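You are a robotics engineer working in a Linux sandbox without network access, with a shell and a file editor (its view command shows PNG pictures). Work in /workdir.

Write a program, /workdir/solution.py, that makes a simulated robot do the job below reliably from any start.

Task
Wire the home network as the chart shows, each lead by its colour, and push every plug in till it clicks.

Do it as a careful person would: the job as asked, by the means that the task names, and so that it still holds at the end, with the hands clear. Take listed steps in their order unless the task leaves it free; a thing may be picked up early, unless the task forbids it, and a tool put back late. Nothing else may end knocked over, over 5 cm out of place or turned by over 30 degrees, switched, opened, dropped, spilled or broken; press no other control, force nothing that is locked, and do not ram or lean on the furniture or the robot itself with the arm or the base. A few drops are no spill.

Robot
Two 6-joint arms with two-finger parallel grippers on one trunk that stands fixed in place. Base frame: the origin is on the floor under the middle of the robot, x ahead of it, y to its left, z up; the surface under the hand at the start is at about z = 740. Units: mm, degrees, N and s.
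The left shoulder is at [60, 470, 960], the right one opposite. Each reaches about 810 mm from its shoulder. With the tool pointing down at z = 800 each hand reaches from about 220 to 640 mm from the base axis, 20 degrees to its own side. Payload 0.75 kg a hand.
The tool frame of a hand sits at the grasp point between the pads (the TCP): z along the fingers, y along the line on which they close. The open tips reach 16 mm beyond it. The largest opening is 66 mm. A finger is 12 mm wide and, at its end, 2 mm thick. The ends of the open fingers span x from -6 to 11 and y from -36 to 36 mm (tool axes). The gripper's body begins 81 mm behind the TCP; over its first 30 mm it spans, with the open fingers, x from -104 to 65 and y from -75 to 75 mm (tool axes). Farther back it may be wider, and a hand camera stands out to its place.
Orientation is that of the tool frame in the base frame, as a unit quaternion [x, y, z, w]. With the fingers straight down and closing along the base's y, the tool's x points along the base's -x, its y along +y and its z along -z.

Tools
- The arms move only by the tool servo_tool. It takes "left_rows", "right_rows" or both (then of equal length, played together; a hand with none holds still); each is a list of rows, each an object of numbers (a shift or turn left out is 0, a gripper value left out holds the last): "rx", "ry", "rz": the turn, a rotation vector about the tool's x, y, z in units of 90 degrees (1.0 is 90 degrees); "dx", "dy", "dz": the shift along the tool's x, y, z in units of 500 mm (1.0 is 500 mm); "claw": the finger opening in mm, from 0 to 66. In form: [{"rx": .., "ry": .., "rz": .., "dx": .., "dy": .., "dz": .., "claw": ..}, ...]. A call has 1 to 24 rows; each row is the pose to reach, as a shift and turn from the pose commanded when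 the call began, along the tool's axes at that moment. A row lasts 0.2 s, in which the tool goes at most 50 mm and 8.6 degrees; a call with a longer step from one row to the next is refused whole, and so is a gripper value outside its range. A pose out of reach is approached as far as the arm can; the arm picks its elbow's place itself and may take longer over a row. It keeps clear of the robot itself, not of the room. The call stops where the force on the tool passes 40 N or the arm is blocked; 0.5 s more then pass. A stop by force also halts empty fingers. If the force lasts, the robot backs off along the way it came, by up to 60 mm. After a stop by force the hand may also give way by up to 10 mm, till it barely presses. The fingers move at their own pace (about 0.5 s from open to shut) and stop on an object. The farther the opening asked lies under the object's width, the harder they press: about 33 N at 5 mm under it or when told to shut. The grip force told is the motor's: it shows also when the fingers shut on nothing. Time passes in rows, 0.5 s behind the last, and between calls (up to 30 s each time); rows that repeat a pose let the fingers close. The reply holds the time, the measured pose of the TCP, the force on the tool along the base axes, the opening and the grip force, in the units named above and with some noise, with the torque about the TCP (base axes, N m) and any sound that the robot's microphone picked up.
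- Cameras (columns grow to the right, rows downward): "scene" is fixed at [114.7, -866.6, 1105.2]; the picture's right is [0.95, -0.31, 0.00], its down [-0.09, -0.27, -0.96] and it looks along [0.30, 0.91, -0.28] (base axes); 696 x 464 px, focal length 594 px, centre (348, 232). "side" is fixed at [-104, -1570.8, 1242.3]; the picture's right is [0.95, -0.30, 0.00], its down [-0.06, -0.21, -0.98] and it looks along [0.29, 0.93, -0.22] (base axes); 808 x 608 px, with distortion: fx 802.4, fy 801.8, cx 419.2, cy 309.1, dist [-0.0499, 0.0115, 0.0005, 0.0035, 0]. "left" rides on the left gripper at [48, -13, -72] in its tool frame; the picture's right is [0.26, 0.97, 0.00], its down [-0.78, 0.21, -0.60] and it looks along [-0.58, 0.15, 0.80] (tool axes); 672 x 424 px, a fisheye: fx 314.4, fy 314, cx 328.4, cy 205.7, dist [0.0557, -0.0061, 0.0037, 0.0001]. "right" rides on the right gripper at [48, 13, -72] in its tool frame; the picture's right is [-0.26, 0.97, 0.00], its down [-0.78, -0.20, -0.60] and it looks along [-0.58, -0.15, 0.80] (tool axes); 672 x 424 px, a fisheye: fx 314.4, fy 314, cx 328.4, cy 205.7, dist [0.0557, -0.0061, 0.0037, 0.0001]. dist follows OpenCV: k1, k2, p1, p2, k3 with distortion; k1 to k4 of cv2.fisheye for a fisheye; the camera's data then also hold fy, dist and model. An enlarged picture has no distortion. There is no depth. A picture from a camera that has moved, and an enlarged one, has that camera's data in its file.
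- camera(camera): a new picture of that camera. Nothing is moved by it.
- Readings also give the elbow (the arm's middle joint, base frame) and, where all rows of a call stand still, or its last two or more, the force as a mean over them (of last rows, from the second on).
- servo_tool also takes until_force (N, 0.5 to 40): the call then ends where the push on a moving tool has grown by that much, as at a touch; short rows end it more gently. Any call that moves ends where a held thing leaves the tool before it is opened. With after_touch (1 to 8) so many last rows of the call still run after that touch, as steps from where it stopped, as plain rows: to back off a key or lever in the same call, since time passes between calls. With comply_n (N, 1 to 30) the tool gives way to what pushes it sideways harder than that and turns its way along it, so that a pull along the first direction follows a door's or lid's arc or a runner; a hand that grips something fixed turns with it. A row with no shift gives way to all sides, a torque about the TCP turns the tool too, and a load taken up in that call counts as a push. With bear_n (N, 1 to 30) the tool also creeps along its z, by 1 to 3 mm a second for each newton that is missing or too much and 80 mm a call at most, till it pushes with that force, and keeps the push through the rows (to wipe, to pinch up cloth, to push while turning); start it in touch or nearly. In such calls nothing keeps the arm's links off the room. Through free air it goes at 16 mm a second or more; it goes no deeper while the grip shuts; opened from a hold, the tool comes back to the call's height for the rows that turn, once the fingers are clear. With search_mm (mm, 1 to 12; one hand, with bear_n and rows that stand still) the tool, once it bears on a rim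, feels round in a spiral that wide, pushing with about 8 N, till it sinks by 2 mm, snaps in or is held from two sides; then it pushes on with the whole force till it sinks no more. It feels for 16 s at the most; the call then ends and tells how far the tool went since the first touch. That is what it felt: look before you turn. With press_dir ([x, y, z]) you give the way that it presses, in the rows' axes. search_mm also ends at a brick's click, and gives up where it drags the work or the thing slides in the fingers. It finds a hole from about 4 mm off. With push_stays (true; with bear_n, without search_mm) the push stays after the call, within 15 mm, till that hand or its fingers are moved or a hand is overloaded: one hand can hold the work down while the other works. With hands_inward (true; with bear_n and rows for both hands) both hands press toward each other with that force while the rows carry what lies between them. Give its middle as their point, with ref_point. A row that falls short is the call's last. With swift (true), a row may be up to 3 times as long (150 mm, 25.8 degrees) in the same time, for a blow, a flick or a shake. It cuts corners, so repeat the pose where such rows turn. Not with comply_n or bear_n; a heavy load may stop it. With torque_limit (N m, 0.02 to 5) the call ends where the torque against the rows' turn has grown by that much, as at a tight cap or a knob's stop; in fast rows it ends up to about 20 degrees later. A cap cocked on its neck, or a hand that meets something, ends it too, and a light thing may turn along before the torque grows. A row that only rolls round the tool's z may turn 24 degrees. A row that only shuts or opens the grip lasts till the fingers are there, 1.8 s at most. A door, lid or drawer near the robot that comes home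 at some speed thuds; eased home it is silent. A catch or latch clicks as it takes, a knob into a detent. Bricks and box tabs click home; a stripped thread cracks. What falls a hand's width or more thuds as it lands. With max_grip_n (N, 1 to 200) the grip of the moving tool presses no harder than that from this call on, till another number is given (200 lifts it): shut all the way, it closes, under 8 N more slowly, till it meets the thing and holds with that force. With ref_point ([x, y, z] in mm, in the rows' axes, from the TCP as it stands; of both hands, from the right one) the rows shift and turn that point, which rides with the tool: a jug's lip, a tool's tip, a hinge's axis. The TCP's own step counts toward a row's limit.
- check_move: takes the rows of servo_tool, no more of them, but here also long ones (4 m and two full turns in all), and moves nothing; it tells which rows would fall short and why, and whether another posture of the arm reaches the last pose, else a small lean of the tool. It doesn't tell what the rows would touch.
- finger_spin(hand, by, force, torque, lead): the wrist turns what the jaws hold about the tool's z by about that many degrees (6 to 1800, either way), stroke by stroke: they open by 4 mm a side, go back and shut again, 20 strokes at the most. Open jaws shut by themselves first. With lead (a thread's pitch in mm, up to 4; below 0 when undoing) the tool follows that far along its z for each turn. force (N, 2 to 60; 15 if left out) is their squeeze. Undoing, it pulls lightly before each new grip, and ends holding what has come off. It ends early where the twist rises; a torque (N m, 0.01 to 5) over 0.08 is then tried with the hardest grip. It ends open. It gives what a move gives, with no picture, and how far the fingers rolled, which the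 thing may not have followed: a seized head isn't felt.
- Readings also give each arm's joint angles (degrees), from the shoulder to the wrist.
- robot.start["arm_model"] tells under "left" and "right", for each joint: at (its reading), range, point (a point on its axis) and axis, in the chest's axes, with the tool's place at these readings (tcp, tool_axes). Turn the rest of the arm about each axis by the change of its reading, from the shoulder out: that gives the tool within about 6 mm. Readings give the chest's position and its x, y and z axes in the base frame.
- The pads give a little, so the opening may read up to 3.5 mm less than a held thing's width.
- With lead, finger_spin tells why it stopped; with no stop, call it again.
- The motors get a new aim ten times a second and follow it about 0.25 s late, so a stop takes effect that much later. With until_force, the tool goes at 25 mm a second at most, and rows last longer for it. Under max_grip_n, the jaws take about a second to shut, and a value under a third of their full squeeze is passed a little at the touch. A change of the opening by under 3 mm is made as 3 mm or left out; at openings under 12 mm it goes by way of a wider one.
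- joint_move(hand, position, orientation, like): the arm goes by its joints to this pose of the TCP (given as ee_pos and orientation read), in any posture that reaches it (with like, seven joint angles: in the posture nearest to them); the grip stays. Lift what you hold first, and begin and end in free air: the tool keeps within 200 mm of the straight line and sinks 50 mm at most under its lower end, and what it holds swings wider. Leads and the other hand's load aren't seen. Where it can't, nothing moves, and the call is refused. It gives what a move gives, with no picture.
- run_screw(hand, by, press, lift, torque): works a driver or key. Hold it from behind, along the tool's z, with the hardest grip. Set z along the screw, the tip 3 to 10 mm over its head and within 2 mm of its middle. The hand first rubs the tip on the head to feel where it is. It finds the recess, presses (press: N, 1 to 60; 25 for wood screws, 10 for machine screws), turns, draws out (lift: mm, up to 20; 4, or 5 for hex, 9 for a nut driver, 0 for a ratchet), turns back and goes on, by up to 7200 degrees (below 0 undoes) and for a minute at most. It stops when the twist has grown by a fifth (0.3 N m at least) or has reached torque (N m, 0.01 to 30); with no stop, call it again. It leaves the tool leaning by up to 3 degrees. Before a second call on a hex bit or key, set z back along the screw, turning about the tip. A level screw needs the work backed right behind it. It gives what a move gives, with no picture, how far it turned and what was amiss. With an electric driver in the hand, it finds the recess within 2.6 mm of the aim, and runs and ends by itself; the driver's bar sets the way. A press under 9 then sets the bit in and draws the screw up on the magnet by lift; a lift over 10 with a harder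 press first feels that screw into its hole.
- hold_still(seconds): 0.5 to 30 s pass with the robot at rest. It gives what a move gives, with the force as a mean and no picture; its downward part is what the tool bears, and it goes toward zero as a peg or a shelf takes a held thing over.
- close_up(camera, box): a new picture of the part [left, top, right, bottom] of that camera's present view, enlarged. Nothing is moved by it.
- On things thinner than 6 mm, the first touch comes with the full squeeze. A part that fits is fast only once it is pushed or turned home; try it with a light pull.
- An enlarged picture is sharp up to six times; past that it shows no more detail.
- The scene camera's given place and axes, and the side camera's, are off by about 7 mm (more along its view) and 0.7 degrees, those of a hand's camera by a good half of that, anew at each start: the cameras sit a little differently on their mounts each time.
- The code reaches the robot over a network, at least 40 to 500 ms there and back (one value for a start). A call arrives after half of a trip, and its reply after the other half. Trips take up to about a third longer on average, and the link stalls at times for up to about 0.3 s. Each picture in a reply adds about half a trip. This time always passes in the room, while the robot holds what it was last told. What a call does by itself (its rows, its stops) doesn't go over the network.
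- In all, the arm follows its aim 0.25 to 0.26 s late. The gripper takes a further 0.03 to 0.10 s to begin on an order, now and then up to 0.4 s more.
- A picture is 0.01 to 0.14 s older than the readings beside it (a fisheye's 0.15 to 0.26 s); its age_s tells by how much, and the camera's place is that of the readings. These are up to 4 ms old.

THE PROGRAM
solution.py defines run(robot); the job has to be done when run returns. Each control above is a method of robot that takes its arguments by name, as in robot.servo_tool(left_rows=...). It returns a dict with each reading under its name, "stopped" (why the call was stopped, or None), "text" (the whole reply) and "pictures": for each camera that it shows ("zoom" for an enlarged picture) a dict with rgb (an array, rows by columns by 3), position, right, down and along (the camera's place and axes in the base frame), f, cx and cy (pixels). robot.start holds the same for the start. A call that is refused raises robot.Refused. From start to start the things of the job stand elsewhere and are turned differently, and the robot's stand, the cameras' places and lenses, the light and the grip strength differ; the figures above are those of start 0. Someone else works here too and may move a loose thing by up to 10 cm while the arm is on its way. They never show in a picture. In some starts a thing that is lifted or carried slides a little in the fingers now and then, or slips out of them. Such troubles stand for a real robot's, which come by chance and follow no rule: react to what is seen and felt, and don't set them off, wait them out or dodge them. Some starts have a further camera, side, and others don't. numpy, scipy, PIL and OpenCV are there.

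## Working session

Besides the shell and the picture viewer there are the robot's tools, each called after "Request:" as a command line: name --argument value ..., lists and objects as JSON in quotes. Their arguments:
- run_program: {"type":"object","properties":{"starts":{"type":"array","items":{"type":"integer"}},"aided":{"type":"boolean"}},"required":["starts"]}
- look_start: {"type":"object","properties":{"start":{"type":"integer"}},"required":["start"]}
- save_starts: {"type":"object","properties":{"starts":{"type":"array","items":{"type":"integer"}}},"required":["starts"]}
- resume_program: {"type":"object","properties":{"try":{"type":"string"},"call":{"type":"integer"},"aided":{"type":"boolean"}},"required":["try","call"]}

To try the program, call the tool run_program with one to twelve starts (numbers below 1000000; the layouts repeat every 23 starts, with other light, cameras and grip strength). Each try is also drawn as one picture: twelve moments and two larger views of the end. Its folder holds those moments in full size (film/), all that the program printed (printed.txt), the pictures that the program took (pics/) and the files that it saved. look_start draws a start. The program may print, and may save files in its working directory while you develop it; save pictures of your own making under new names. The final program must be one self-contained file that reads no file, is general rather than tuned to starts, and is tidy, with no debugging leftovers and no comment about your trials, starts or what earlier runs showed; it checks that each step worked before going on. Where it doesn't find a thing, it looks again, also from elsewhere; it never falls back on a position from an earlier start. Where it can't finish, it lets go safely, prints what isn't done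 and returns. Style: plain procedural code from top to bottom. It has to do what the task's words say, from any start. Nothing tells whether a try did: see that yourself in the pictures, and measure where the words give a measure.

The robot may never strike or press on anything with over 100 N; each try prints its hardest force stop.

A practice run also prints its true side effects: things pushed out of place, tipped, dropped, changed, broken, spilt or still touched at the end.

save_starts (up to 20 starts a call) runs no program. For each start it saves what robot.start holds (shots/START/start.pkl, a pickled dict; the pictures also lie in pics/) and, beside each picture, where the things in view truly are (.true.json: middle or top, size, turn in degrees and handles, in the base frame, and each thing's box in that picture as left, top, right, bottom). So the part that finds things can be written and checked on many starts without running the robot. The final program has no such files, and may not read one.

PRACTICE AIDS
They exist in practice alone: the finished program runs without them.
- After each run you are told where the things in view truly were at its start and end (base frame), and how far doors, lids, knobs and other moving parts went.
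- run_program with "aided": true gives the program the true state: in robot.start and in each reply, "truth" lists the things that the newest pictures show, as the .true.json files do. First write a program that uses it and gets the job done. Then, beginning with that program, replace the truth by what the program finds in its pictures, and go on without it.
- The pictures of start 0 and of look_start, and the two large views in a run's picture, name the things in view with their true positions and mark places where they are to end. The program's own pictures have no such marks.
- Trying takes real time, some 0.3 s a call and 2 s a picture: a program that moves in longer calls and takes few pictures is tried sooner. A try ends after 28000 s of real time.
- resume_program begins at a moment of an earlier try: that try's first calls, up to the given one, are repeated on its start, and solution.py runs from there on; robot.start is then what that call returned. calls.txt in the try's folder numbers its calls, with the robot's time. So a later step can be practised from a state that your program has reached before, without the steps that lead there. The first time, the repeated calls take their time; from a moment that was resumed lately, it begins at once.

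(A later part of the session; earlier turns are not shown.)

```bash
cd /workdir && cat src/g_work.py
```

```text
PITCHES = (20, 25, 30, 35, 40)
BEST_GRIP = {"along": -3.0, "tip": 1.5, "opening": 30.0}


def heading(pose):
    return float(np.degrees(np.arctan2(pose[0][1, 0], pose[0][0, 0])))


def level(pose):
    return turn(Z * heading(pose)), np.r_[pose[1][:2], BODY_HALF]


def grip_pose(grip, pitch, backward=False):
    """The tool in the frame of a plug that it grips: the pads' middle at along, their lowest corner at tip."""
    s, c = np.sin(np.radians(pitch)), np.cos(np.radians(pitch))
    ahead = (11 * s - 3.9 * c) * (-1 if backward else 1)
    height = grip["tip"] - BODY_HALF + 16.2 * c + max(8.7 * s, -0.9 * s)
    return tool_axes(pitch, 180 * backward), np.array([grip["along"] - ahead, 0, height])


def hover_pose(tool):
    """Where the hand looks at a plug from before it goes down to this tool pose."""
    return tool[0], tool[1] + 55 * Z + 22 * unit(tool[0][:, 0] * [1, 1, 0])


def seated(socket):
    return np.eye(3), SOCKETS[socket] - BODY_FRONT * X


def crowding(views, plug, grip):
    """The share of the room that a grip needs which other leads and plugs take up."""
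    inner = grip["opening"] / 2
    beside = [[x * (5.5 + 0.2 * (z - grip["tip"])), side * y, z - BODY_HALF]
              for side in (-1, 1) for x in np.linspace(-1, 1, 5) for z in (grip["tip"] + 3, 12, 17)
              for y in np.linspace(BODY_HALF + 2.5, inner + 2 + 0.3 * z, 4)]
    above = [[x, y, BODY_HALF + 2] for x in np.linspace(-8, 8, 7) for y in (-5, 0, 5)]
    P = np.array(beside + above) + grip["along"] * X
    taken = np.full(len(P), np.inf)
    for view in views:
        local = chain(inverse(plug["pose"]), view["camera"])
        uv = project(view["pic"], local, P)
        others = np.max([sample(view["soft"][c], uv[None])[0] for c in COLOURS[1:] if c != plug["colour"]], axis=0)
        if plug["colour"] != "white":
            own = sample(view["soft"][plug["colour"]], uv[None])[0]
            inside = meets_plug(local[1], P - 2 * np.sign(P) * Y) | meets_plug(local[1], P)
            others = np.maximum(others, own * ~inside)
        seen = in_view(view["mask"], uv)
        taken[seen] = np.minimum(taken[seen], others[seen] > 0.35)
    return float(np.where(np.isinf(taken), 0.1, taken).mean())


def choose_grip(views, plug):
    """The grip that meets the least of other leads, and what it costs."""
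    options = []
    for along, dislike in ((-3, 0), (-0.5, 0.2), (-6, 0.2), (-9, 0.8), (3, 1.4), (7, 1.6), (-14, 2.2), (13, 2.5), (-18, 3.5)):
        for tip in (1.5, 5.5):
            for opening in (30.0, 22.0):
                grip = {"along": float(along), "tip": tip, "opening": opening}
                options.append((25 * crowding(views, plug, grip) + dislike + 0.5 * (tip > 2) + 0.2 * (opening < 25), grip))
    return min(options, key=lambda option: option[0])


def fit_loose(view, colour, pose):
    """A loose plug's pose in a close view. It may lie flat, or rolled or propped up by a cord."""
    best, share = fit_plug([view], colour, pose, level(pose), np.array([5, 5, 1.5, 5, 4, 8]), (2.0, 1.2, 0.7, 0.7))
    if share < 0.8:
        sight = unit(pose[1] - view["camera"][1])
        for roll, tilt, lift in ((0, 0, 4), (-22, 0, 2), (22, 0, 2), (-40, 0, 3), (40, 0, 3), (0, 15, 5), (0, -15, 5), (0, 0, 10)):
            start = level(pose)[0] @ turn([roll, tilt, 0]), level(pose)[1] + sight * lift / sight[2]
            other = fit_plug([view], colour, start, start, np.array([6, 6, 5, 15, 12, 12]), (3.0, 2.0, 1.2, 0.7, 0.7))
            if other[1] > share + 0.08 and other[0][1][2] > BODY_HALF - 2:
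                best, share = other
    return best


def hover_over(hand, plug, pitch, backward, filled):
    """Look at a plug from just above it. Gives it as it is now seen, or None where it is no longer there."""
    colour, pose = plug["colour"], plug["pose"]
    for attempt in range(2):
        hover = hover_pose(chain(level(pose), grip_pose(BEST_GRIP, pitch, backward)))
        if not np.isfinite(strain(hand, hover)) or not travel(hand, hover, FREE_HEIGHT, 7):
            return None
        wide, close = (hand_view(hand, pic) for pic in look(hand, filled, around=pose[1], size=150)[0])
        near = [f for view in (close, wide) for f in find_plugs(view, colour)
                if f["score"] > 0.45 and f["share"] > 0.25 and np.linalg.norm(f["pose"][1] - pose[1]) < 35]
        if not near:
            return None
        found = max(near, key=lambda f: f["score"] + f["share"] - np.linalg.norm(f["pose"][1] - pose[1]) / 40)["pose"]
        if attempt or np.linalg.norm(found[1] - pose[1]) < 12 and abs(heading(chain(inverse(pose), found))) < 15:
            return {"colour": colour, "pose": fit_loose(close, colour, found), "views": [wide]}
        pose = found


def close_on(hand, colour, pose, tool, opening):
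    """Bring the open fingers down to a tool pose, with a last look at the plug on the way, and shut them on it."""
    R, p = tool
    if not np.isfinite(strain(hand, tool)):
        return False
    set_fingers(hand, opening)
    if not approach(hand, (R, p + 22 * Z), 22 * Z, 1.5):
        return False
    close = hand_view(hand, take_picture(hand, pose[1], 180))
    again, share = fit_plug([close], colour, pose, pose, np.array([2.5, 2.5, 0.7, 3, 2, 3]), (3.0, 1.5, 0.7, 0.7))
    if share < 0.35:
        return False
    p = p + (again[1] - pose[1]) * [1, 1, 0]
    if not swing(hand, p + 1.5 * Z - tool_pose(hand)[1], np.zeros(3), 38 * Z):
        return False
    for _ in range(2):
        above = tool_pose(hand)[1][2] - p[2]
        if above > 1.0 and not nudge(hand, -min(above, 5) * Z):
            return False
    expected = chain(inverse(tool_pose(hand)), again)
    set_fingers(hand, 0)
    if not 4 < hand["gap"] < 16.5:
        set_fingers(hand, opening)
        return False
    hand["held"], hand["colour"] = square_in_fingers(expected), colour
    return True


def pick_up(hand, plug, pitch, backward, filled):
    """Grip a plug and lift it. The plug's pose in the tool frame is then in hand["held"]."""
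    seen = hover_over(hand, plug, pitch, backward, filled)
    if seen is None:
        return False
    pose = seen["pose"]
    grip = choose_grip(seen["views"], seen)[1]
    R, p = level(pose)
    tool = chain((R, p + max(pose[1][2] - BODY_HALF - 1, 0) * Z), grip_pose(grip, pitch, backward))
    if not close_on(hand, plug["colour"], pose, tool, grip["opening"]):
        return False
    out = R[:, 0] * (-25 if grip["along"] < -4 else 0)
    return follow(hand, [np.r_[out + 14 * Z, 0, 0, 0], np.r_[out + 36 * Z, 0, 0, 0]], 12)


def carries_cord(hand):
    """Whether another lead lies on the held plug, between the fingers."""
    pic = take_picture(hand, held_pose(hand)[1], 170)
    measure_held(hand, pic)
    view = hand_view(hand, pic)
    top = np.array([[x, y, BODY_HALF] for x in range(-13, 12, 2) for y in range(-5, 6, 2)], float)
    uv = project(pic, chain(inverse(hand["held"]), hand["mount"]), top)
    others = np.max([sample(view["soft"][c], uv[None])[0] for c in COLOURS[1:] if c != hand["colour"]], axis=0)
    return (others > 0.35).mean() > 0.12


def square_in_fingers(held):
    """The nearest pose with the plug midway between the pads and its sides flat on them."""
    x = unit(held[0][:, 0] * [1, 0, 1])
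    y = Y * np.sign(held[0][1, 1])
    return np.c_[x, y, np.cross(x, y)], held[1] * [1, 0, 1]


def measure_held(hand, pic):
    """Fit the held plug in an enlarged picture. True where its outline was found."""
    view = dict(hand_view(hand, pic), camera=hand["mount"])
    prior = square_in_fingers(hand["held"])
    doubt = np.array([1.5, 0.3, 1.5, 1, 4, 1])
    held, share = fit_plug([view], hand["colour"], prior, prior, doubt, (2.0, 1.0, 0.6, 0.6))
    if share < 0.7:
        for tilt, along in ((0, -4), (0, 4), (-12, 0), (12, 0), (-25, 0), (25, 0)):
            start = chain(prior, (turn(Y * tilt), X * along))
            other = fit_plug([view], hand["colour"], start, start, doubt * [3, 1, 2, 1, 3, 1], (3.0, 2.0, 1.0, 0.6, 0.6))
            if other[1] > share + 0.05:
                held, share = other
    if share > 0.5:
        hand["held"] = held
    return share > 0.5


def held_pose(hand):
    return chain(tool_pose(hand), hand["held"])


def for_plug(hand, pose):
    """The tool pose that brings the held plug to a pose."""
    return chain(pose, inverse(hand["held"]))


def nose(hand):
    R, p = held_pose(hand)
    return p + NOSE_TIPS[hand["colour"]] * R[:, 0]


def fit_to_insert(hand, socket):
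    """Whether the plug is held well enough, and so that the fingers stay clear of the device."""
    R, p = tool = for_plug(hand, seated(socket))
    front = np.linspace([-0.9, 0, 16.2], [-29, 0, -60], 30) @ R.T + p
    top = next(top for y0, y1, top in CASES if y0 < SOCKETS[socket, 1] < y1)
    lowest = min(front[0, 2], (R @ [8.7, 0, 16.2] + p)[2])
    return (12.5 < hand["gap"] < 15.5 and front[front[:, 2] < top, 0].max() < -3.5 and front[0, 0] > -18
            and lowest < SOCKET_Z and np.isfinite(strain(hand, tool)))


def line_up(hand, socket):
    """Bring the nose just in front of the socket, each time from straight ahead of it."""
    for gap in (6.0, 3.0) + (2.5,) * 7:
        error = SOCKETS[socket] - gap * X - nose(hand)
        if gap < 3 and abs(error[0]) < 2 and np.linalg.norm(error[1:]) < 0.6:
            break
        if not swing(hand, error * [0.9, 0.7, 0.6], np.zeros(3), -28 * X):
            return False
    return True


def press(hand, force, **options):
    """Push the held plug toward the row with a force. True where it was heard to click."""
    way = (X @ tool_pose(hand)[0]).tolist()
    reply = send(hand, [{}] * 6, bear_n=force, press_dir=way, **options)
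    return any(word in str(reply.get("heard", "")) for word in ("snap", "click"))


def push_home(hand, search):
    """Push the lined-up plug in, step by step harder, till it clicks. Gives up while it stands on the rim."""
    if search and press(hand, 10, search_mm=3):
        return True
    for force in (8, 13, 18, 24, 30, 30):
        if press(hand, force, comply_n=3):
            return True
        if hand["gap"] < 10 or nose(hand)[0] < (1.5 if force < 13 else 3.2):
            return False
    return False


def insert(hand, socket, filled):
    """Carry the held plug to a socket and push it home. True once it has clicked."""
    def before(gap, above=0.0):
        return for_plug(hand, (np.eye(3), SOCKETS[socket] + [-NOSE_TIPS[hand["colour"]] - gap, 0, above]))

    if not travel(hand, before(45, 28), CARRY_HEIGHT, 8, 25):
        return False
    pics, _ = look(hand, filled, around=held_pose(hand)[1], size=170)
    if not (measure_held(hand, pics[1]) and fit_to_insert(hand, socket)):
        return False
    for attempt in range(4):
        if not approach(hand, before(13), -28 * X, 2.0):
            return False
        pics, _ = look(hand, filled, (2, 2, 2, 0.6, 0.6, 0.6), (held_pose(hand)[1] + SOCKETS[socket]) / 2, 200)
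        if not (measure_held(hand, pics[1]) and fit_to_insert(hand, socket)):
            return False
        if np.linalg.norm(angles(held_pose(hand)[0])) > 2 and not approach(hand, before(13), -28 * X, 2.0):
            return False
        if not line_up(hand, socket):
            return False
        clicked = push_home(hand, attempt > 0)
        unload(hand)
        if clicked:
            return True
        if hand["gap"] < 10 or not nudge(hand, -X * (max(nose(hand)[0], 0) + 22), pace=6):
            return False
    return False


def let_go(hand, opening, back):
    """Open the fingers, draw them back a little and lift them clear."""
    set_fingers(hand, opening)
    hand["held"] = None
    follow(hand, [np.r_[back + 4 * Z, 0, 0, 0], np.r_[back + 60 * Z, 0, 0, 0]], 10)


def put_down(hand, spot, height):
    """Carry the held plug at a height to a pose on the table and leave it there. False where the way was barred."""
    R, p = for_plug(hand, spot)
    lowest = min((R @ [x, 0, 16.2])[2] for x in (-0.9, 8.7)) + p[2]
    p = p + Z * max(1.0, 2.0 - lowest)
    if not travel(hand, (R, p + 25 * Z), height, 6, 25):
        return False
    go(hand, (R, p), 2.0, 3, 10)
    let_go(hand, 28, np.zeros(3))
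    return True


def seat_pitch(hand, socket):
    return min(PITCHES, key=lambda pitch: socket_cost(hand, socket, pitch))


def view_seat(hand, socket, colour, filled):
    """Look at a socket from above. Gives the pose of the plug in it, or None where it holds none."""
    home = seated(socket)
    fits = []
    for aside in (0, 15):
        travel(hand, (tool_axes(seat_pitch(hand, socket)), home[1] + [-30 - aside, aside * hand["side"], 85]), FREE_HEIGHT, 8)
        view = hand_view(hand, look(hand, filled, around=home[1], size=150)[0][1])
        for out in (0, 6):
            start = home[0], home[1] - out * X
            fits.append(fit_plug([view], colour, start, home, np.array([6, 1, 0.5, 2, 3, 2]), (4, 2, 1, 0.7, 0.7)))
        pose, share = max(fits[-2:], key=lambda fit: fit[1])
        if share > 0.6 and is_home(pose):
            return pose
    pose, share = max(fits, key=lambda fit: fit[1])
    return pose if share > 0.4 else None


def is_home(pose):
    return pose[1][0] > -BODY_FRONT - 1.2


def push_again(hand, socket, colour, pose):
    """Grip a plug that stands a little out of its socket and push it home."""
    if close_on(hand, colour, pose, chain((np.eye(3), pose[1]), grip_pose(BEST_GRIP, seat_pitch(hand, socket))), 26):
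        for force in (10, 18, 24, 30):
            if press(hand, force, comply_n=3):
                break
        unload(hand)
    let_go(hand, 32, -18 * X)
```

```bash
cd /workdir && cat src/h_plan.py src/i_run.py; cat dev/debug.py; cat /tmp/t4.py /tmp/t5.py
```

```text
# The plan is made on a table of lead ends: row k holds x, y and heading of the plug that belongs in socket k, and
# the last row the white lead's fixed end.
CORD_LENGTH = 363.0
HOMES = np.array([[-BODY_FRONT, y, 0] for y in SOCKETS[:, 1]] + [[-BOOT_END - 5, 360, 0]])
SPOTS = np.array([[x, y, 0] for x in range(-55, -160, -25) for y in range(-440, 301, 20)], float)
TABLE_EDGE = 240.0


def pose_at(end):
    return turn(Z * end[2]), np.r_[end[:2], BODY_HALF]


def other_ends(wiring):
    """For each socket the row of its lead's other end."""
    mate = np.full(len(SOCKETS), len(SOCKETS))
    for sockets in wiring.values():
        if len(sockets) == 2:
            mate[sockets] = sockets[::-1]
    return mate


def cord_paths(ends, mate):
    """For each end, about where its cord lies."""
    a = np.radians(ends[:, 2])
    back = -np.c_[np.cos(a), np.sin(a)]
    boot = ends[:, :2] - BOOT_END * back
    own = np.arange(len(mate))
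    span = np.linalg.norm(boot[own] - boot[mate], axis=1)[:, None]
    bulge = 0.573 * np.sqrt(np.maximum(CORD_LENGTH ** 2 - span ** 2, 0))
    t = np.linspace(0, 1, 26)[:, None]
    weights = np.hstack([(1 - t) ** 3, 3 * t * (1 - t) ** 2, 3 * t * t * (1 - t), t ** 3])
    return weights @ np.stack([boot[own], boot[own] + bulge * back[own], boot[mate] + bulge * back[mate], boot[mate]], 1)


def clutter(places, ends, mate):
    """For each place and each socket's plug: what it costs to grip it there, among the other leads."""
    paths = np.concatenate([cord_paths(ends, mate), ends[:-1, None, :2]], 1)
    apart = ((places[:, None, None, :2] - paths[None]) ** 2).sum(3).min(2)
    own = np.arange(len(mate))
    foreign = (own[:, None] != own) & (mate[:, None] != own)
    return (3 * np.exp(-apart / 26 ** 2)[:, None, :] * foreign).max(2)


def misfit(place, socket, ends, mate):
    """By how many mm an end at place comes too near to crossing its lead's other end, or too far from it."""
    other = ends[mate[socket]]
    apart = (place[..., 1] - other[1]) * np.sign(HOMES[socket, 1] - HOMES[mate[socket], 1])
    return np.maximum(0, np.maximum(65 - apart, np.linalg.norm(place[..., :2] - other[:2], axis=-1) - 290))


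def natural_heading(place, socket, ends, mate):
    """How a loose end at place is turned outward by its cord."""
    spread = np.linalg.norm(place[:2] - ends[mate[socket], :2])
    return np.clip(0.3 * (spread - 130), 0, 60) * np.sign(HOMES[socket, 1] - HOMES[mate[socket], 1])


def after_move(state, socket, place, reach, mate):
    """The state once an end lies at place; reach is None where that is its socket."""
    ends, reaches, loose = state["ends"].copy(), state["reach"].copy(), list(state["loose"])
    ends[socket], reaches[socket] = place, reach
    if reach is None:
        loose.remove(socket)
    for k in {socket, mate[socket]} & set(loose):
        ends[k, 2] = natural_heading(ends[k], k, ends, mate)
    return dict(state, ends=ends, reach=reaches, loose=loose)


def work_left(state, mate, to_socket):
    """A guess at the cost of finishing."""
    ends, loose = state["ends"], state["loose"]
    cost = 0.8 * np.diag(clutter(ends[:-1], ends, mate))[loose].sum()
    for k in loose:
        reach = state["reach"][k]
        cost += 1 + min((reach + to_socket[k]).min(), reach.min() + 1.4, 9)
        if mate[k] in loose:
            off = min(misfit(HOMES[j], j, ends, mate) for j in (k, mate[k]))
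            cost += 0.5 * min((off / 20) ** 2, 1.2 + off / 150)
    return cost


def next_states(state, mate, to_socket, to_spot, spot_cost, first_costs):
    """The states one move on: each loose end into its socket, or onto one of the few best spots."""
    ends, loose = state["ends"], state["loose"]
    crowded, crowded_now = clutter(SPOTS, ends, mate), np.diag(clutter(ends[:-1], ends, mate))
    for k in loose:
        grip, direct, spots = first_costs(k) if state["first"] is None else (
            crowded_now[k], (state["reach"][k] + to_socket[k]).min(), (state["reach"][k] + to_spot).min(1) + crowded[:, k])
        so_far = state["cost"] + 1 + grip
        direct += (misfit(HOMES[k], k, ends, mate) / 20) ** 2 * (mate[k] in loose)
        if direct < 40:
            yield dict(after_move(state, k, HOMES[k], None, mate), cost=so_far + direct, first=state["first"] or (k, None))
        spots = spots + spot_cost + (misfit(SPOTS, k, ends, mate) / 20) ** 2
        merit = spots + abs(SPOTS[:, 1] - HOMES[k, 1]) / 200 + np.minimum((to_spot + to_socket[k]).min(1), 1.6)
        for _ in range(3):
            best = merit.argmin()
            if merit[best] < 40:
                yield dict(after_move(state, k, SPOTS[best], to_spot[best], mate), cost=so_far + spots[best],
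                           first=state["first"] or (k, SPOTS[best]))
            merit[np.linalg.norm(SPOTS - SPOTS[best], axis=1) < 55] = np.inf


def plan_move(ends, loose, reach, mate, to_socket, to_spot, spot_cost, first_costs):
    """The first move (socket, spot or None) of the cheapest way to finish that a beam search finds."""
    beam, seen = [{"ends": ends, "reach": reach, "loose": loose, "cost": 0.0, "first": None, "log": []}], set()
    best, fallback = None, None
    for _ in range(22):
        states = [s for state in beam for s in next_states(state, mate, to_socket, to_spot, spot_cost, first_costs)]
        beam = []
        for total, k in sorted((s["cost"] + work_left(s, mate, to_socket), k) for k, s in enumerate(states)):
            key = (states[k]["ends"][:, :2] // 40).tobytes(), len(states[k]["loose"])
            fallback = fallback or states[k]
            if best and total >= best["cost"] or len(beam) == 16:
                break
            if not states[k]["loose"]:
                best = states[k]
            elif key not in seen:
                beam.append(states[k])
            seen.add(key)
    return best or fallback


def reach_cost(hand, plug_pose, pitch, backward=False):
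    tool = chain(level(plug_pose), grip_pose(BEST_GRIP, pitch, backward))
    return strain(hand, tool) + 0.3 * strain(hand, hover_pose(tool))


def socket_cost(hand, socket, pitch):
    return 1.5 * strain(hand, chain(seated(socket), grip_pose(BEST_GRIP, pitch))) + abs(pitch - 25) / 60


def is_plug(found):
    return found["score"] > 0.5 and found["share"] > 0.3 and found["score"] + found["share"] > 1.1


def survey(hands, filled, closely):
    """Look over the table from above. Gives the views."""
    places = [(290, 310, 1000, 0), (290, 50, 1000, 3)]
    if closely:
        places += [(330, 90, 920, 5), (270, 180, 930, -8), (370, 260, 920, 0), (340, 420, 940, 0), (260, 430, 960, -8)]
    views = []
    for hand in hands:
        for pose in (lookout(hand, *place) for place in places):
            if np.isfinite(strain(hand, pose)):
                travel(hand, pose, FREE_HEIGHT, 15, 45)
                views.append(hand_view(hand, look(hand, filled, (6, 6, 6, 1.5, 1.5, 1.5), least=60)[0][0]))
        park(hand)
    return views


def loose_plugs(views, colour):
    """The plugs of a colour that lie on the table, the surest first."""
    found = [dict(f, views=[view]) for view in views for f in find_plugs(view, colour) if is_plug(f)]
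    found.sort(key=lambda f: np.linalg.norm(f["pose"][1] - f["views"][0]["camera"][1]) / 600 - f["score"] - f["share"])
    plugs = []
    for f in found:
        if all(np.linalg.norm(f["pose"][1] - plug["pose"][1]) > 16 for plug in plugs):
            plugs.append(f)
    return plugs


def check_seat(hands, job, socket):
    """Make sure that a socket's plug is home: push it again where it stands out, and strike it off where it is gone."""
    hand = min(hands, key=lambda hand: socket_cost(hand, socket, seat_pitch(hand, socket)))
    colour = next(colour for colour, sockets in job["wiring"].items() if socket in sockets)
    park(hands[hand is hands[0]])
    pose = view_seat(hand, socket, colour, job["filled"])
    for _ in range(2):
        if pose is not None and not is_home(pose):
            push_again(hand, socket, colour, pose)
            pose = view_seat(hand, socket, colour, job["filled"])
    if pose is None:
        job["filled"].remove(socket)
    job["doubtful"][socket] = pose is not None and pose[1][0] < -BODY_FRONT - 2.5


def take_stock(hands, job, closely):
    """Find the loose plugs and give each its socket, so that no lead crosses itself."""
    views = survey(hands, job["filled"], closely)
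    plugs, ends = {}, job["ends"]
    for colour, sockets in job["wiring"].items():
        found = loose_plugs(views, colour)
        if sum(f["score"] + f["share"] > 1.5 for f in found) > len(set(sockets) - set(job["filled"])):
            for socket in set(sockets) & set(job["filled"]):
                check_seat(hands, job, socket)
            for hand in hands:
                park(hand)
        free = [socket for socket in sockets if socket not in job["filled"]]
        found = sorted(found[:len(free)], key=lambda f: -f["pose"][1][1])
        if len(found) == 1:
            free.sort(key=lambda socket: np.linalg.norm(ends[socket, :2] - found[0]["pose"][1][:2]))
        for socket, plug in zip(free, found):
            plugs[socket] = plug
            ends[socket] = *plug["pose"][1][:2], heading(plug["pose"])
    ends[job["filled"]] = HOMES[job["filled"]]
    return plugs, views


def room_at(places, views, colour):
    """For each place on the table, how near a plug laid there comes to a lead of another colour."""
    grid = np.stack(np.broadcast_arrays(np.arange(-340.0, 0, 2)[:, None], np.arange(-600.0, 600, 2)[None], 5.0), -1)
    taken = np.zeros(grid.shape[:2], bool)
    for view in views:
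        leads = np.any([view["soft"][c] > 0.35 for c in COLOURS[1:] if c != colour], axis=0) & ~view["mask"]
        taken |= sample(leads.astype(np.uint8), project(view["pic"], view["camera"], grid), cv2.INTER_NEAREST, 0) > 0
    room = 2 * cv2.distanceTransform((~taken).astype(np.uint8), cv2.DIST_L2, 3)
    line = places[:, None, :2] + np.arange(-18, 19, 6)[:, None] * [1, 0]
    return sample(room, (line - grid[0, 0, :2])[..., ::-1] / 2).min(1)


def ways_to_grip(hands, pose):
    """The ways (cost, hand, pitch, backward) in which a plug at this pose can be gripped."""
    ways = [(reach_cost(hand, pose, pitch, backward) + backward + abs(pitch - 22) / 50, hand, pitch, backward)
            for hand in hands for pitch in (-10, 0, 10) + PITCHES for backward in (False, True)]
    return [way for way in ways if np.isfinite(way[0])]


def way_to_socket(ways, socket, failures):
    """The best of the ways for plugging in; after a failure, one with another pitch."""
    liked = PITCHES[(1 + 2 * failures) % len(PITCHES)]
    ways = [(cost + socket_cost(hand, socket, pitch) + abs(pitch - liked) / 15 * (failures > 0), hand, pitch, backward)
            for cost, hand, pitch, backward in ways if pitch in PITCHES and not backward]
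    return min(ways, key=lambda way: way[0], default=(np.inf, None, 0, False))


def way_to_spot(ways, spot, yaw):
    """The best of the ways for laying a plug on a spot, turned by about yaw; and the pose in which it then lies."""
    options = []
    for off in (0, -20, 20, -45, 45, -80, 80, -120, 120):
        pose = pose_at([*spot[:2], yaw + off])
        options += [((cost + reach_cost(hand, pose, *grip) + abs(off) / 30, hand, *grip), pose) for cost, hand, *grip in ways]
    return min(options, key=lambda option: option[0][0], default=((np.inf, None, 0, False), None))


def choose_move(hands, job, plugs, views):
    """The socket whose plug is moved next, and the spot where it is laid (None for the socket itself)."""
    ends, mate = job["ends"], job["mate"]
    reach = np.array([[min(reach_cost(hand, pose_at(end), pitch) for pitch in PITCHES) for hand in hands] for end in ends[:-1]])
    covered, crowded = np.diag(clutter(ends[:-1], ends, mate)), clutter(SPOTS, ends, mate)

    def first_costs(k):
        if k not in plugs:
            return np.inf, np.inf, np.full(len(SPOTS), np.inf)
        plug, ways = plugs[k], ways_to_grip(hands, plugs[k]["pose"])
        grip = choose_grip(plug["views"], plug)[0] + 0.3 * covered[k] + 0.7 * job["failures"][k]
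        lift = [min((way[0] for way in ways if way[1] is hand), default=np.inf) for hand in hands]
        spots = (lift + job["to_spot"]).min(1) + 0.3 * crowded[:, k] + 0.3 * job["moves"][k]
        spots += 3 * np.exp(-(room_at(SPOTS, views, plug["colour"]) / 18) ** 2)
        return grip, way_to_socket(ways, k, 0)[0] + 0.3 * job["failures"][k], spots

    loose = [k for k in range(len(SOCKETS)) if k not in job["filled"]]
    spot_cost = np.maximum(0, TABLE_EDGE + 170 + hands[0]["shift"][0] - SPOTS[:, 0]) / 100
    plan = plan_move(ends, loose, np.minimum(reach, 6), mate, job["to_socket"], job["to_spot"], spot_cost, first_costs)
    return plan and plan["first"]


def lay_aside(hand, job, socket, views, way, origin, within):
    """Lay the held plug on the clearest place within a distance of origin that keeps its lead in shape."""
    offsets = np.array([[a, b, 0] for a in (-1, -0.5, 0, 0.5, 1) for b in (-1, -0.5, 0, 0.5, 1)])
    places = np.r_[origin[:2], 0] + within * offsets
    places[:, 0] = np.minimum(places[:, 0], SPOTS[:, 0].max())
    costs = 3 * np.exp(-(room_at(places, views, hand["colour"]) / 25) ** 2) + np.linalg.norm(offsets, axis=1) / 3
    costs += (misfit(places, socket, job["ends"], job["mate"]) / 40) ** 2
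    costs += [min(reach_cost(hand, pose_at([*place[:2], origin[2]]), *way[2:]), 20) for place in places]
    put_down(hand, pose_at([*places[costs.argmin(), :2], origin[2]]), min(tool_pose(hand)[1][2], CARRY_HEIGHT))


def move_plug(hands, job, plug, socket, spot, views):
    """Take a plug to its socket, or to a spot on the table. True where it got there."""
    ways, origin = ways_to_grip(hands, plug["pose"]), job["ends"][socket].copy()
    if spot is None:
        way = way_to_socket(ways, socket, job["failures"][socket])
    else:
        way, pose = way_to_spot(ways, spot, 0.7 * natural_heading(spot, socket, job["ends"], job["mate"]))
        job["moves"][socket] += 1
    cost, hand, pitch, backward = way
    if not np.isfinite(cost) or not pick_up(hand, plug, pitch, backward, job["filled"]):
        return False
    if carries_cord(hand) and job["snags"][socket] < 3:
        job["snags"][socket] += 1
        lay_aside(hand, job, socket, views, way, origin, 40)
        return False
    if spot is not None:
        done = put_down(hand, pose, CARRY_HEIGHT)
        job["ends"][socket] = spot if done else origin
    else:
        done = insert(hand, socket, job["filled"])
        if done:
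            job["filled"].append(socket)
            let_go(hand, 32, -18 * X)
        elif hand["gap"] > 3 and np.linalg.norm(held_pose(hand)[1] - SOCKETS[socket]) < 95:
            origin = HOMES[socket] - 70 * X
    if not done and hand["gap"] > 3:
        lay_aside(hand, job, socket, views, way, origin, 30)
    return done


def clear_hands(hands):
    """Lower and release whatever is still held, and park both hands."""
    for hand in hands:
        if hand["held"] is not None:
            place = held_pose(hand)[1]
            if hand["gap"] > 3 and nudge(hand, X * min(0, SPOTS[:, 0].max() - place[0]), pace=10):
                nudge(hand, Z * (BODY_HALF + 5 - place[2]), pace=10)
            let_go(hand, 28, np.zeros(3))
        park(hand)


def work_step(hands, job):
    """Look, then move one plug; or, once all are in, check them. True when nothing is left to do."""
    if len(job["filled"]) == len(SOCKETS):
        for socket in range(len(SOCKETS)):
            check_seat(hands, job, socket)
        return len(job["filled"]) == len(SOCKETS)
    plugs, views = take_stock(hands, job, False)
    if len(plugs) + len(job["filled"]) < len(SOCKETS):
        plugs, views = take_stock(hands, job, True)
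    move = choose_move(hands, job, plugs, views)
    if move is None:
        job["idle"] += 1
        return job["idle"] > 2
    if not move_plug(hands, job, plugs[move[0]], *move, views):
        job["failures"][move[0]] += 1
    return False


def make_job(hands, wiring):
    """All that is kept from step to step; its lists have an entry for each socket."""
    count = len(SOCKETS)
    return {"wiring": wiring, "mate": other_ends(wiring), "ends": HOMES.copy(), "filled": [], "idle": 0,
            "failures": [0] * count, "moves": [0] * count, "snags": [0] * count, "doubtful": [False] * count,
            "to_socket": np.array([[socket_cost(hand, k, seat_pitch(hand, k)) for hand in hands] for k in range(count)]),
            "to_spot": np.array([[min(reach_cost(hand, pose_at(spot), pitch) for pitch in PITCHES) for hand in hands]
                                 for spot in SPOTS])}


def run(robot):
    hands = [make_hand(robot, "right"), make_hand(robot, "left")]
    if not find_row(hands):
        print("Not done: the devices were not found, so nothing is plugged in.")
        return
    wiring = read_chart(hands)
    if wiring is None:
        print("Not done: the chart could not be read, so nothing is plugged in.")
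        return
    job = make_job(hands, wiring)
    finished = False
    for _ in range(45):
        try:
            finished = work_step(hands, job)
        except robot.Refused as refusal:
            print("A step was refused:", refusal)
        clear_hands(hands)
        if finished:
            break
    for socket, name in enumerate(SOCKET_NAMES):
        if socket not in job["filled"]:
            print("Not done: no plug is in", name)
        elif job["doubtful"][socket]:
            print("Not done: the plug still stands out of", name)


# ---- development layer ----
import pickle, time
np.set_printoptions(precision=1,suppress=True,linewidth=220)
DBG=dict(out=None,pics=[],depth=0,t=0,truth=None,O=None,calls=0,events=[])
def say(*a): print(' '*DBG['depth']+f"[{DBG['calls']}]",*a,file=DBG['out'],flush=True)
def fmt(a):
    if isinstance(a,tuple) and len(a)==2 and getattr(a[0],'shape',0)==(3,3): return f"<{a[1]} {angles(a[0])}>"
    if isinstance(a,dict):
        if 'robot' in a: return a['name']
        if 'colour' in a: return f"{a['colour']}@{a['pose'][1]} h{heading(a['pose']):.0f}"
        if 'along' in a: return str(list(a.values()))
        return '{}'
    if isinstance(a,(list,tuple)): return '['+','.join(fmt(b) for b in a)+']' if len(a)<10 else '[..]'
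    if isinstance(a,float): return f'{a:.2f}'
    return str(a)
def wrap(name,after=None,args=True):
    f=globals()[name]
    def g(*a,**k):
        if args: say('>',name,*[fmt(b) for b in a])
        DBG['depth']+=1
        r=f(*a,**k)
        DBG['depth']-=1
        if after: after(r,*a,**k)
        else: say('<',name,fmt(r))
        return r
    globals()[name]=g
def tr_plug(colour,p):
    if not DBG['truth'] or DBG['O'] is None: return ''
    T=[t for t in DBG['truth'] if t['name']==colour+' plug']
    if not T: return ''
    t=min(T,key=lambda t:np.linalg.norm(t['centre']-DBG['O']-p)); return f"TRUE {np.array(t['centre'])-DBG['O']} h{(t['yaw']+270)%360-180} t{t['tilt']}"
def a_send(r,hand,rows,**k):
    DBG['calls']+=1
    extra=[l for l in r['text'].split('\n') if not l.startswith(('left','right','chest','time','stops so far','stopped in'))]
    d=tool_pose(hand)[0]@[rows[-1].get(n,0)*500 for n in('dx','dy','dz')]
    s=f"nose {nose(hand)} {angles(held_pose(hand)[0])}" if hand['held'] is not None else ''
    say('.',hand['name'][0],'d',d,'at',tool_pose(hand)[1],s,'F',hand['force'],'gap',hand['gap'],{a:b for a,b in k.items() if a!='press_dir'} or '','STOP '+str(r['stopped'])[:110] if r['stopped'] else '',extra or '',np.array(r[hand['name']+'_joint angles'])[4:].astype(int))
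def a_pic(r,hand,around=None,size=0):
    DBG['calls']+=1
    p={k:v for k,v in r.items() if k!='rgb'}; p.update(jpg=cv2.imencode('.png',r['rgb'])[1],cam=hand['name'],mount=hand['mount'],gap=hand['gap'],tool=tool_pose(hand),read=hand['read'],held=hand['held'],truth=DBG['truth'],tag=str(DBG['calls']),colour=hand.get('colour'))
    DBG['pics'].append(p)
def a_look(r,hand,*a,**k):
    for p in DBG['pics'][-len(r[0]):]: p['prior']=p['tool']; p['tool']=tool_pose(hand); p['filled']=list(a[0])
    say('look pic',len(DBG['pics'])-len(r[0]),hand['name'],r[1],DBG['loc'],hand['shift'],angles(hand['turn']))
def a_locate(r,*a): DBG['loc']=(r[1],round(r[2],2))
def a_fit(r,views,colour,*a):
    if views[0]['pic'].get('model')!='fisheye': say('fit pic',len(DBG['pics'])-1,colour,fmt(r[0]),round(r[1],2),tr_plug(colour,r[0][1]) if r[0][1][0]<-20 else '')
def a_held(r,hand,pic): say('held',r,fmt(held_pose(hand)),tr_plug(hand['colour'],held_pose(hand)[1]))
NAMES='wB yB yA bB gB rB bA gA rA'.split()
def a_stock(r,hands,job,closely):
    say('stock',closely,'filled',job['filled'],'missing',[NAMES[k] for k in range(9) if k not in r[0] and k not in job['filled']])
    for k,p in r[0].items(): say('  plug',NAMES[k],fmt(p),round(p['score'],2),round(p['share'],2),tr_plug(p['colour'],p['pose'][1]))
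_am=after_move
def after_move(state,k,place,reach,mate):
    s=_am(state,k,place,reach,mate); s['log']=state['log']+[(k,None if reach is None else place,state['cost'])]; return s
def a_plan(b,*a):
    if b is None: return say('plan None')
    c=[l[2] for l in b['log']]+[b['cost']]
    say('plan',' '.join(f"{NAMES[k]}{'!' if p is None else '(%d,%d)'%tuple(p[:2])}"+(f"[{c[i+1]-c[i]-1:.1f}]" if c[i+1]-c[i]>1.6 else '') for i,(k,p,_) in enumerate(b['log'])))
def a_grip(r,views,plug):
    if DBG['depth']>1: say('grip',fmt(r))
class Spy:
    def __init__(s,r): s.r=r; s.start=r.start; s.Refused=r.Refused
    def __getattr__(s,n):
        def f(**k):
            o=getattr(s.r,n)(**k)
            if o.get('truth'): DBG['truth']=o['truth']
            return o
        return f
wrap('send',a_send,False); wrap('take_picture',a_pic,False); wrap('look',a_look,False); wrap('locate',a_locate,False)
wrap('fit_plug',a_fit,False); wrap('measure_held',a_held,False); wrap('take_stock',a_stock,False); wrap('choose_grip',a_grip,False); wrap('plan_move',a_plan,False)
for n in ('pick_up','insert','put_down','push_home','view_seat','push_again','unload'): wrap(n)
for n in ('fit_to_insert','carries_cord','hover_over','close_on','move_plug'): wrap(n,args=False)
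if 'read_chart' not in globals():
    def read_chart(hands): return dict(white=[0],yellow=[1,2],blue=[3,6],green=[4,7],red=[5,8])
else: wrap('read_chart',lambda r,*a:say('chart',r),False)
_run=run
def run(robot):
    DBG['out']=open('log.txt','w')
    for t in robot.start.get('truth') or []:
        if t['name']=='white lead':
            c=max(t['corners'],key=lambda c:c[0]); DBG['O']=np.array([c[0]-2,c[1]-360,740.])
    t0=time.process_time()
    try: _run(Spy(robot))
    except Exception:
        import traceback; say('CRASH',traceback.format_exc()); raise
    finally:
        say('cpu',time.process_time()-t0); pickle.dump(dict(pics=DBG['pics'],O=DBG['O']),open('log.pkl','wb'))
import sys; sys.path.insert(0,'/workdir/dev')
from tlib import *
def passes_under(view,lower,upper):
    zoom=view['pic']['f']/314
    own=((view['soft'][lower]>0.35)&~view['mask']).astype(np.uint8)
    n,label,stats,_=cv2.connectedComponentsWithStats(own)
    label=np.where((stats[:,4]>25*zoom**2)[label],label,0).astype(np.float32)
    cover=grow((view['soft'][upper]>0.35)&~view['mask'],2*zoom)&(label==0)
    high,low=label,np.where(label>0,label,n)
    k=np.ones((3,3),np.uint8)
    for _ in range(int(13*zoom)):
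        high=np.where(cover,cv2.dilate(high,k),high); low=np.where(cover,cv2.erode(low,k),low)
    return cover&(high>low)
ims=[];lab=[]
for s in (0,1,3,7,8,9,10,11,12,14,19,20):
    P=load(f'015_start{s}/'[:-1]+'' ) if 0 else pickle.load(open(f'/workdir/runs/015_start{s}/log.pkl','rb'))['pics'][-6:]
    txt=[]
    for i,p in enumerate(P):
        v=view_of(p); im=v['pic']['rgb'][:,:,::-1].copy(); r=[]
        for a in COLOURS[1:]:
            for b in COLOURS[1:]:
                if a!=b:
                    m=passes_under(v,a,b)
                    if m.any():
                        n,l,st,c=cv2.connectedComponentsWithStats(m.astype(np.uint8)); r.append(f'{b[0]}/{a[0]}'+'x%d'%(n-1)*(n>2))
                        for q in c[1:]: cv2.circle(im,tuple(q.astype(int)),int(14*v['pic']['f']/314),(255,0,255),1)
        txt.append(','.join(r) or '-')
        if i==2: ims.append(cv2.resize(im,(420,420),interpolation=cv2.INTER_AREA)); lab.append(str(s))
    print(s,' | '.join(txt))
montage(ims,4,'/workdir/viz/a.png',lab)
import sys; sys.path.insert(0,'/workdir/dev')
from tlib import *
ims=[];lab=[]
for run,idx in (('014_start1',(83,85,147)),('014_start7',(145,159,173))):
    P=pickle.load(open(f'/workdir/runs/{run}/log.pkl','rb'))['pics']
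    for i in idx:
        p=P[i]; h=hand_of(p); pics=[pic_of(P[i]),pic_of(P[i+1])]; shots=[(q,row_mask(h,q)) for q in pics]
        prior=chain(p['prior'],p['mount']); doubt=np.array([5,5,5,1.5,1.5,1.5]); filled=p['filled']
        t=time.time(); G=match_sockets(pics[0],prior,shots[0][1],doubt)
        print(run,i,'guesses',[g[1]-prior[1] for g in G],time.time()-t)
        best=None
        for d in [(0,0,0)]+[(a,b,c) for a in(-4,4) for b in(-4,4) for c in (0,)]+[(0,0,4),(0,0,-4)]:
            t=time.time(); f=fit_row(shots[:1],(prior[0],prior[1]+d),prior,doubt,filled,(8,5,3,2))
            print('   ',d,f[0][1]-prior[1],angles(f[0][0]@prior[0].T),f[1],round(f[2],2),round(time.time()-t,2)) if f[2]>0.55 or d==(0,0,0) else 0
            if best is None or f[1]*f[2]>best[1]*best[2]: best=f
        im=pics[0]['rgb'][:,:,::-1].copy(); im[shots[0][1]]//=2
        for pose,col in((prior,(0,0,255)),(best[0],(0,255,0))):
            for u in project(pics[0],pose,row_edges(pose[1],filled)[0]): cv2.circle(im,tuple(u.astype(int)),1,col,-1)
        ims.append(im[:,60:620]); lab.append(f'{run} {i}')
montage(ims,3,'/workdir/viz/a.png',lab)
```

```bash
cd /workdir && cat dev/tlib.py dev/t_plan.py dev/sum.py dev/f.sh dev/brief.sh; ls runs | tail -30; python3 /tmp/t4.py
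```

```text
import sys,time,pickle,glob; sys.path.insert(0,'/workdir/dev')
from cam import start,truth
from mont import montage
for f in sorted(glob.glob('/workdir/src/[a-z]_*.py')): exec(open(f).read())
np.set_printoptions(precision=2,suppress=True,linewidth=200)
def rd(r,h): return Rotation.from_quat(r[h+'_orientation']).as_matrix(),np.array(r[h+'_ee_pos'],float)
def org(st):
    c=max([t for t in truth(st) if t['name']=='white lead'][0]['corners'],key=lambda c:c[0]); return np.array([c[0]-2,c[1]-360,740.])
def yaw_of(R): return np.degrees(np.arctan2(R[1,0],R[0,0]))
def draw(im,pic,camera,plug,col=(255,0,255)):
    local=chain(inverse(plug),camera); P,T,N=plug_outline(local[1])
    for u in project(pic,local,np.vstack([P,[[NOSE_TIP,-5.8,4],[NOSE_TIP,5.8,4]]])): cv2.circle(im,tuple((u*8).astype(int)),8,col,-1,cv2.LINE_AA,3)
def load(run):
    return pickle.load(open(glob.glob(f'/workdir/runs/{run}*')[0]+'/log.pkl','rb'))
def pic_of(p):
    q=dict(p); q['rgb']=cv2.imdecode(p['jpg'],1); return q
def hand_of(p):
    return dict(name=p['cam'],mount=p['mount'],gap=p['gap'],read=p['tool'],turn=np.eye(3),shift=np.zeros(3),held=p['held'],colour=p['colour'])
def view_of(p): return hand_view(hand_of(p),pic_of(p))
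import sys; sys.path.insert(0,'/workdir/dev')
from tlib import *
import tlib
class R_: pass
r=R_(); r.start=start(0)
hands=[make_hand(r,'right'),make_hand(r,'left')]
wiring=dict(white=[0],yellow=[1,2],blue=[3,6],green=[4,7],red=[5,8]); mate=other_ends(wiring)
name={k:c[0]+('B' if k==min(v) else 'A') for c,v in wiring.items() for k in v}
am=tlib.after_move
def after(state,k,place,reach,mate):
    s=am(state,k,place,reach,mate); s['log']=state['log']+[(k,None if reach is None else place,state['cost'])]; return s
tlib.after_move=after
for s in map(int,sys.argv[1:]):
    O=org(s); T=truth(s); ends=HOMES.copy()
    for h in hands: h['shift']=-O
    for c,v in wiring.items():
        P=sorted([(*(np.array(t['centre'])-O)[:2],(t['yaw']+270)%360-180) for t in T if t['name']==c+' plug'],key=lambda a:-a[1])
        ends[v]=P
    t0=time.time()
    to_socket=np.array([[min(socket_cost(h,k,p) for p in PITCHES) for h in hands] for k in range(9)])
    to_spot=np.array([[min(reach_cost(h,pose_at(e),p) for p in PITCHES) for h in hands] for e in SPOTS])
    reach=np.array([[min(reach_cost(h,pose_at(e),p) for p in PITCHES) for h in hands] for e in ends[:9]])
    spot_cost=np.maximum(0,TABLE_EDGE+170-O[0]-SPOTS[:,0])/100
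    cl=clutter(SPOTS,ends,mate); cn=np.diag(clutter(ends[:-1],ends,mate))
    t1=time.time()
    b=plan_move(ends,list(range(9)),reach,mate,to_socket,to_spot,spot_cost,lambda k:(cn[k],(reach[k]+to_socket[k]).min(),(reach[k]+to_spot).min(1)+cl[:,k]))
    c=[l[2] for l in b['log']]+[b['cost']]
    print(s,f"{t1-t0:.1f}s {time.time()-t1:.1f}s n={len(b['log'])} cost={b['cost']:.1f}",' '.join(f"{name[k]}{'!' if p is None else '(%d,%d)'%tuple(p[:2])}"+(f"[{c[i+1]-c[i]-1:.1f}]" if c[i+1]-c[i]>1.6 else '') for i,(k,p,_) in enumerate(b['log'])))
    if s==0: print(to_socket.T)
"""One line per run: moves made, with failures marked."""
import re,glob,sys
for f in [f for a in sys.argv[1:] for f in sorted(glob.glob(f'/workdir/runs/{a}*/log.txt'))]:
    out=[]
    for l in open(f):
        n=re.search(r'\[(\d+)\]',l); n=n[1] if n else ''
        if '] plan' in l: out.append(l.split()[2])
        elif 'stock True' in l: out.append('CLOSE'+l.split('missing')[1].strip().replace("'",''))
        elif 'hover_over None' in l: out.append('HOVER@'+n)
        elif 'close_on False' in l: out.append('GRIP@'+n)
        elif 'carries_cord True' in l: out.append('CORD@'+n)
        elif 'fit_to_insert False' in l: out.append('UNFIT@'+n)
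        elif 'push_home False' in l: out.append('rim')
        elif '< insert False' in l: out.append('INS@'+n)
        elif 'put_down False' in l: out.append('PUT@'+n)
        elif 'view_seat None' in l: out.append('EMPTY@'+n)
        elif '> push_again' in l: out.append('AGAIN'+l.split()[4]+'@'+n)
        elif 'STOP' in l and 'search_mm' not in l: out.append('STOP@'+n)
        elif 'CRASH' in l: out.append('CRASH')
        elif '] cpu' in l: out.append(f'| calls {n} cpu {float(l.split()[-1]):.0f}')
    print(f.split('/')[-2]+':',' '.join(out))
f () 
{ 
    awk -v a=$2 -v b=$3 '{ if (match($0,/\[[0-9]+\]/)) {n=substr($0,RSTART+1,RLENGTH-2)+0; if(n>=a&&n<=b) print}}' runs/$1/log.txt | sed -E 's/ at \[[^]]*\]//; s/STOP stopped in row [0-9]+ \((left|right) hand\)://; s/ +/ /g; s/\[[ 0-9-]*\]$//' | grep -v "fit pic" | cut -c1-${4:-150}
}
#!/bin/sh
grep -E "STOP|CRASH|> (pick_up|insert|put_down|push_again)|< (pick_up|insert|push_home|fit_to_insert|close_on|put_down) False|hover_over None|carries_cord True|view_seat None|stock True|\] plan|chart" runs/$1*/log.txt | sed -E 's/ d \[[^]]*\] at \[[^]]*\]//; s/\[[ 0-9-]*\]$//' | cut -c1-${2:-130}
005_start16
005_start20
005_start3
005_start6
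006_start0
007_start0
008_start0
009_start0
010_start0
011_start0
011_start10
011_start3
011_start34
012_start0
013_start0
014_start1
014_start2
014_start7
015_start0
015_start1
015_start10
015_start11
015_start12
015_start14
015_start19
015_start20
015_start3
015_start7
015_start8
015_start9
0 g/y | g/y,g/b,r/b,r/g | g/y | g/y | g/y | g/y
1 y/g | g/b,y/g,r/g | y/g | y/g | g/bx2,r/b,y/g | y/g
3 r/b | r/b,r/g | r/b | r/b | r/b,r/g | r/b
7 r/yx2 | r/y,g/b,r/b,r/g | r/y | r/y | r/y,g/b,r/b,r/g | r/y
8 g/y | g/y,g/b,r/g,y/r | g/y | g/y,y/r | g/y,y/r | g/y
9 b/r | y/g,b/r | y/g,b/r | y/g,b/r | y/g,b/r | y/g,b/r
10 y/g,b/r | g/b,y/g,r/g,b/r | y/g,b/r | y/g | y/g,b/r | y/g
11 g/y,r/y | g/y,r/y,g/b,r/b,r/g | g/y,r/y | g/y,r/y | g/y,r/y | g/y,r/y
12 - | g/b,r/b,b/g,b/r | b/r | g/y | g/y,g/b,r/b,b/r | g/y
14 - | y/g | - | y/g | g/b,r/b,r/g | -
19 r/g | g/b,r/b,r/g | g/y,r/y | - | g/y,r/y,g/b,r/b,r/g | g/y,r/y
20 g/yx3 | g/y,g/b,r/b,r/g | g/yx2 | g/y | g/y,r/b,r/g | g/y
```

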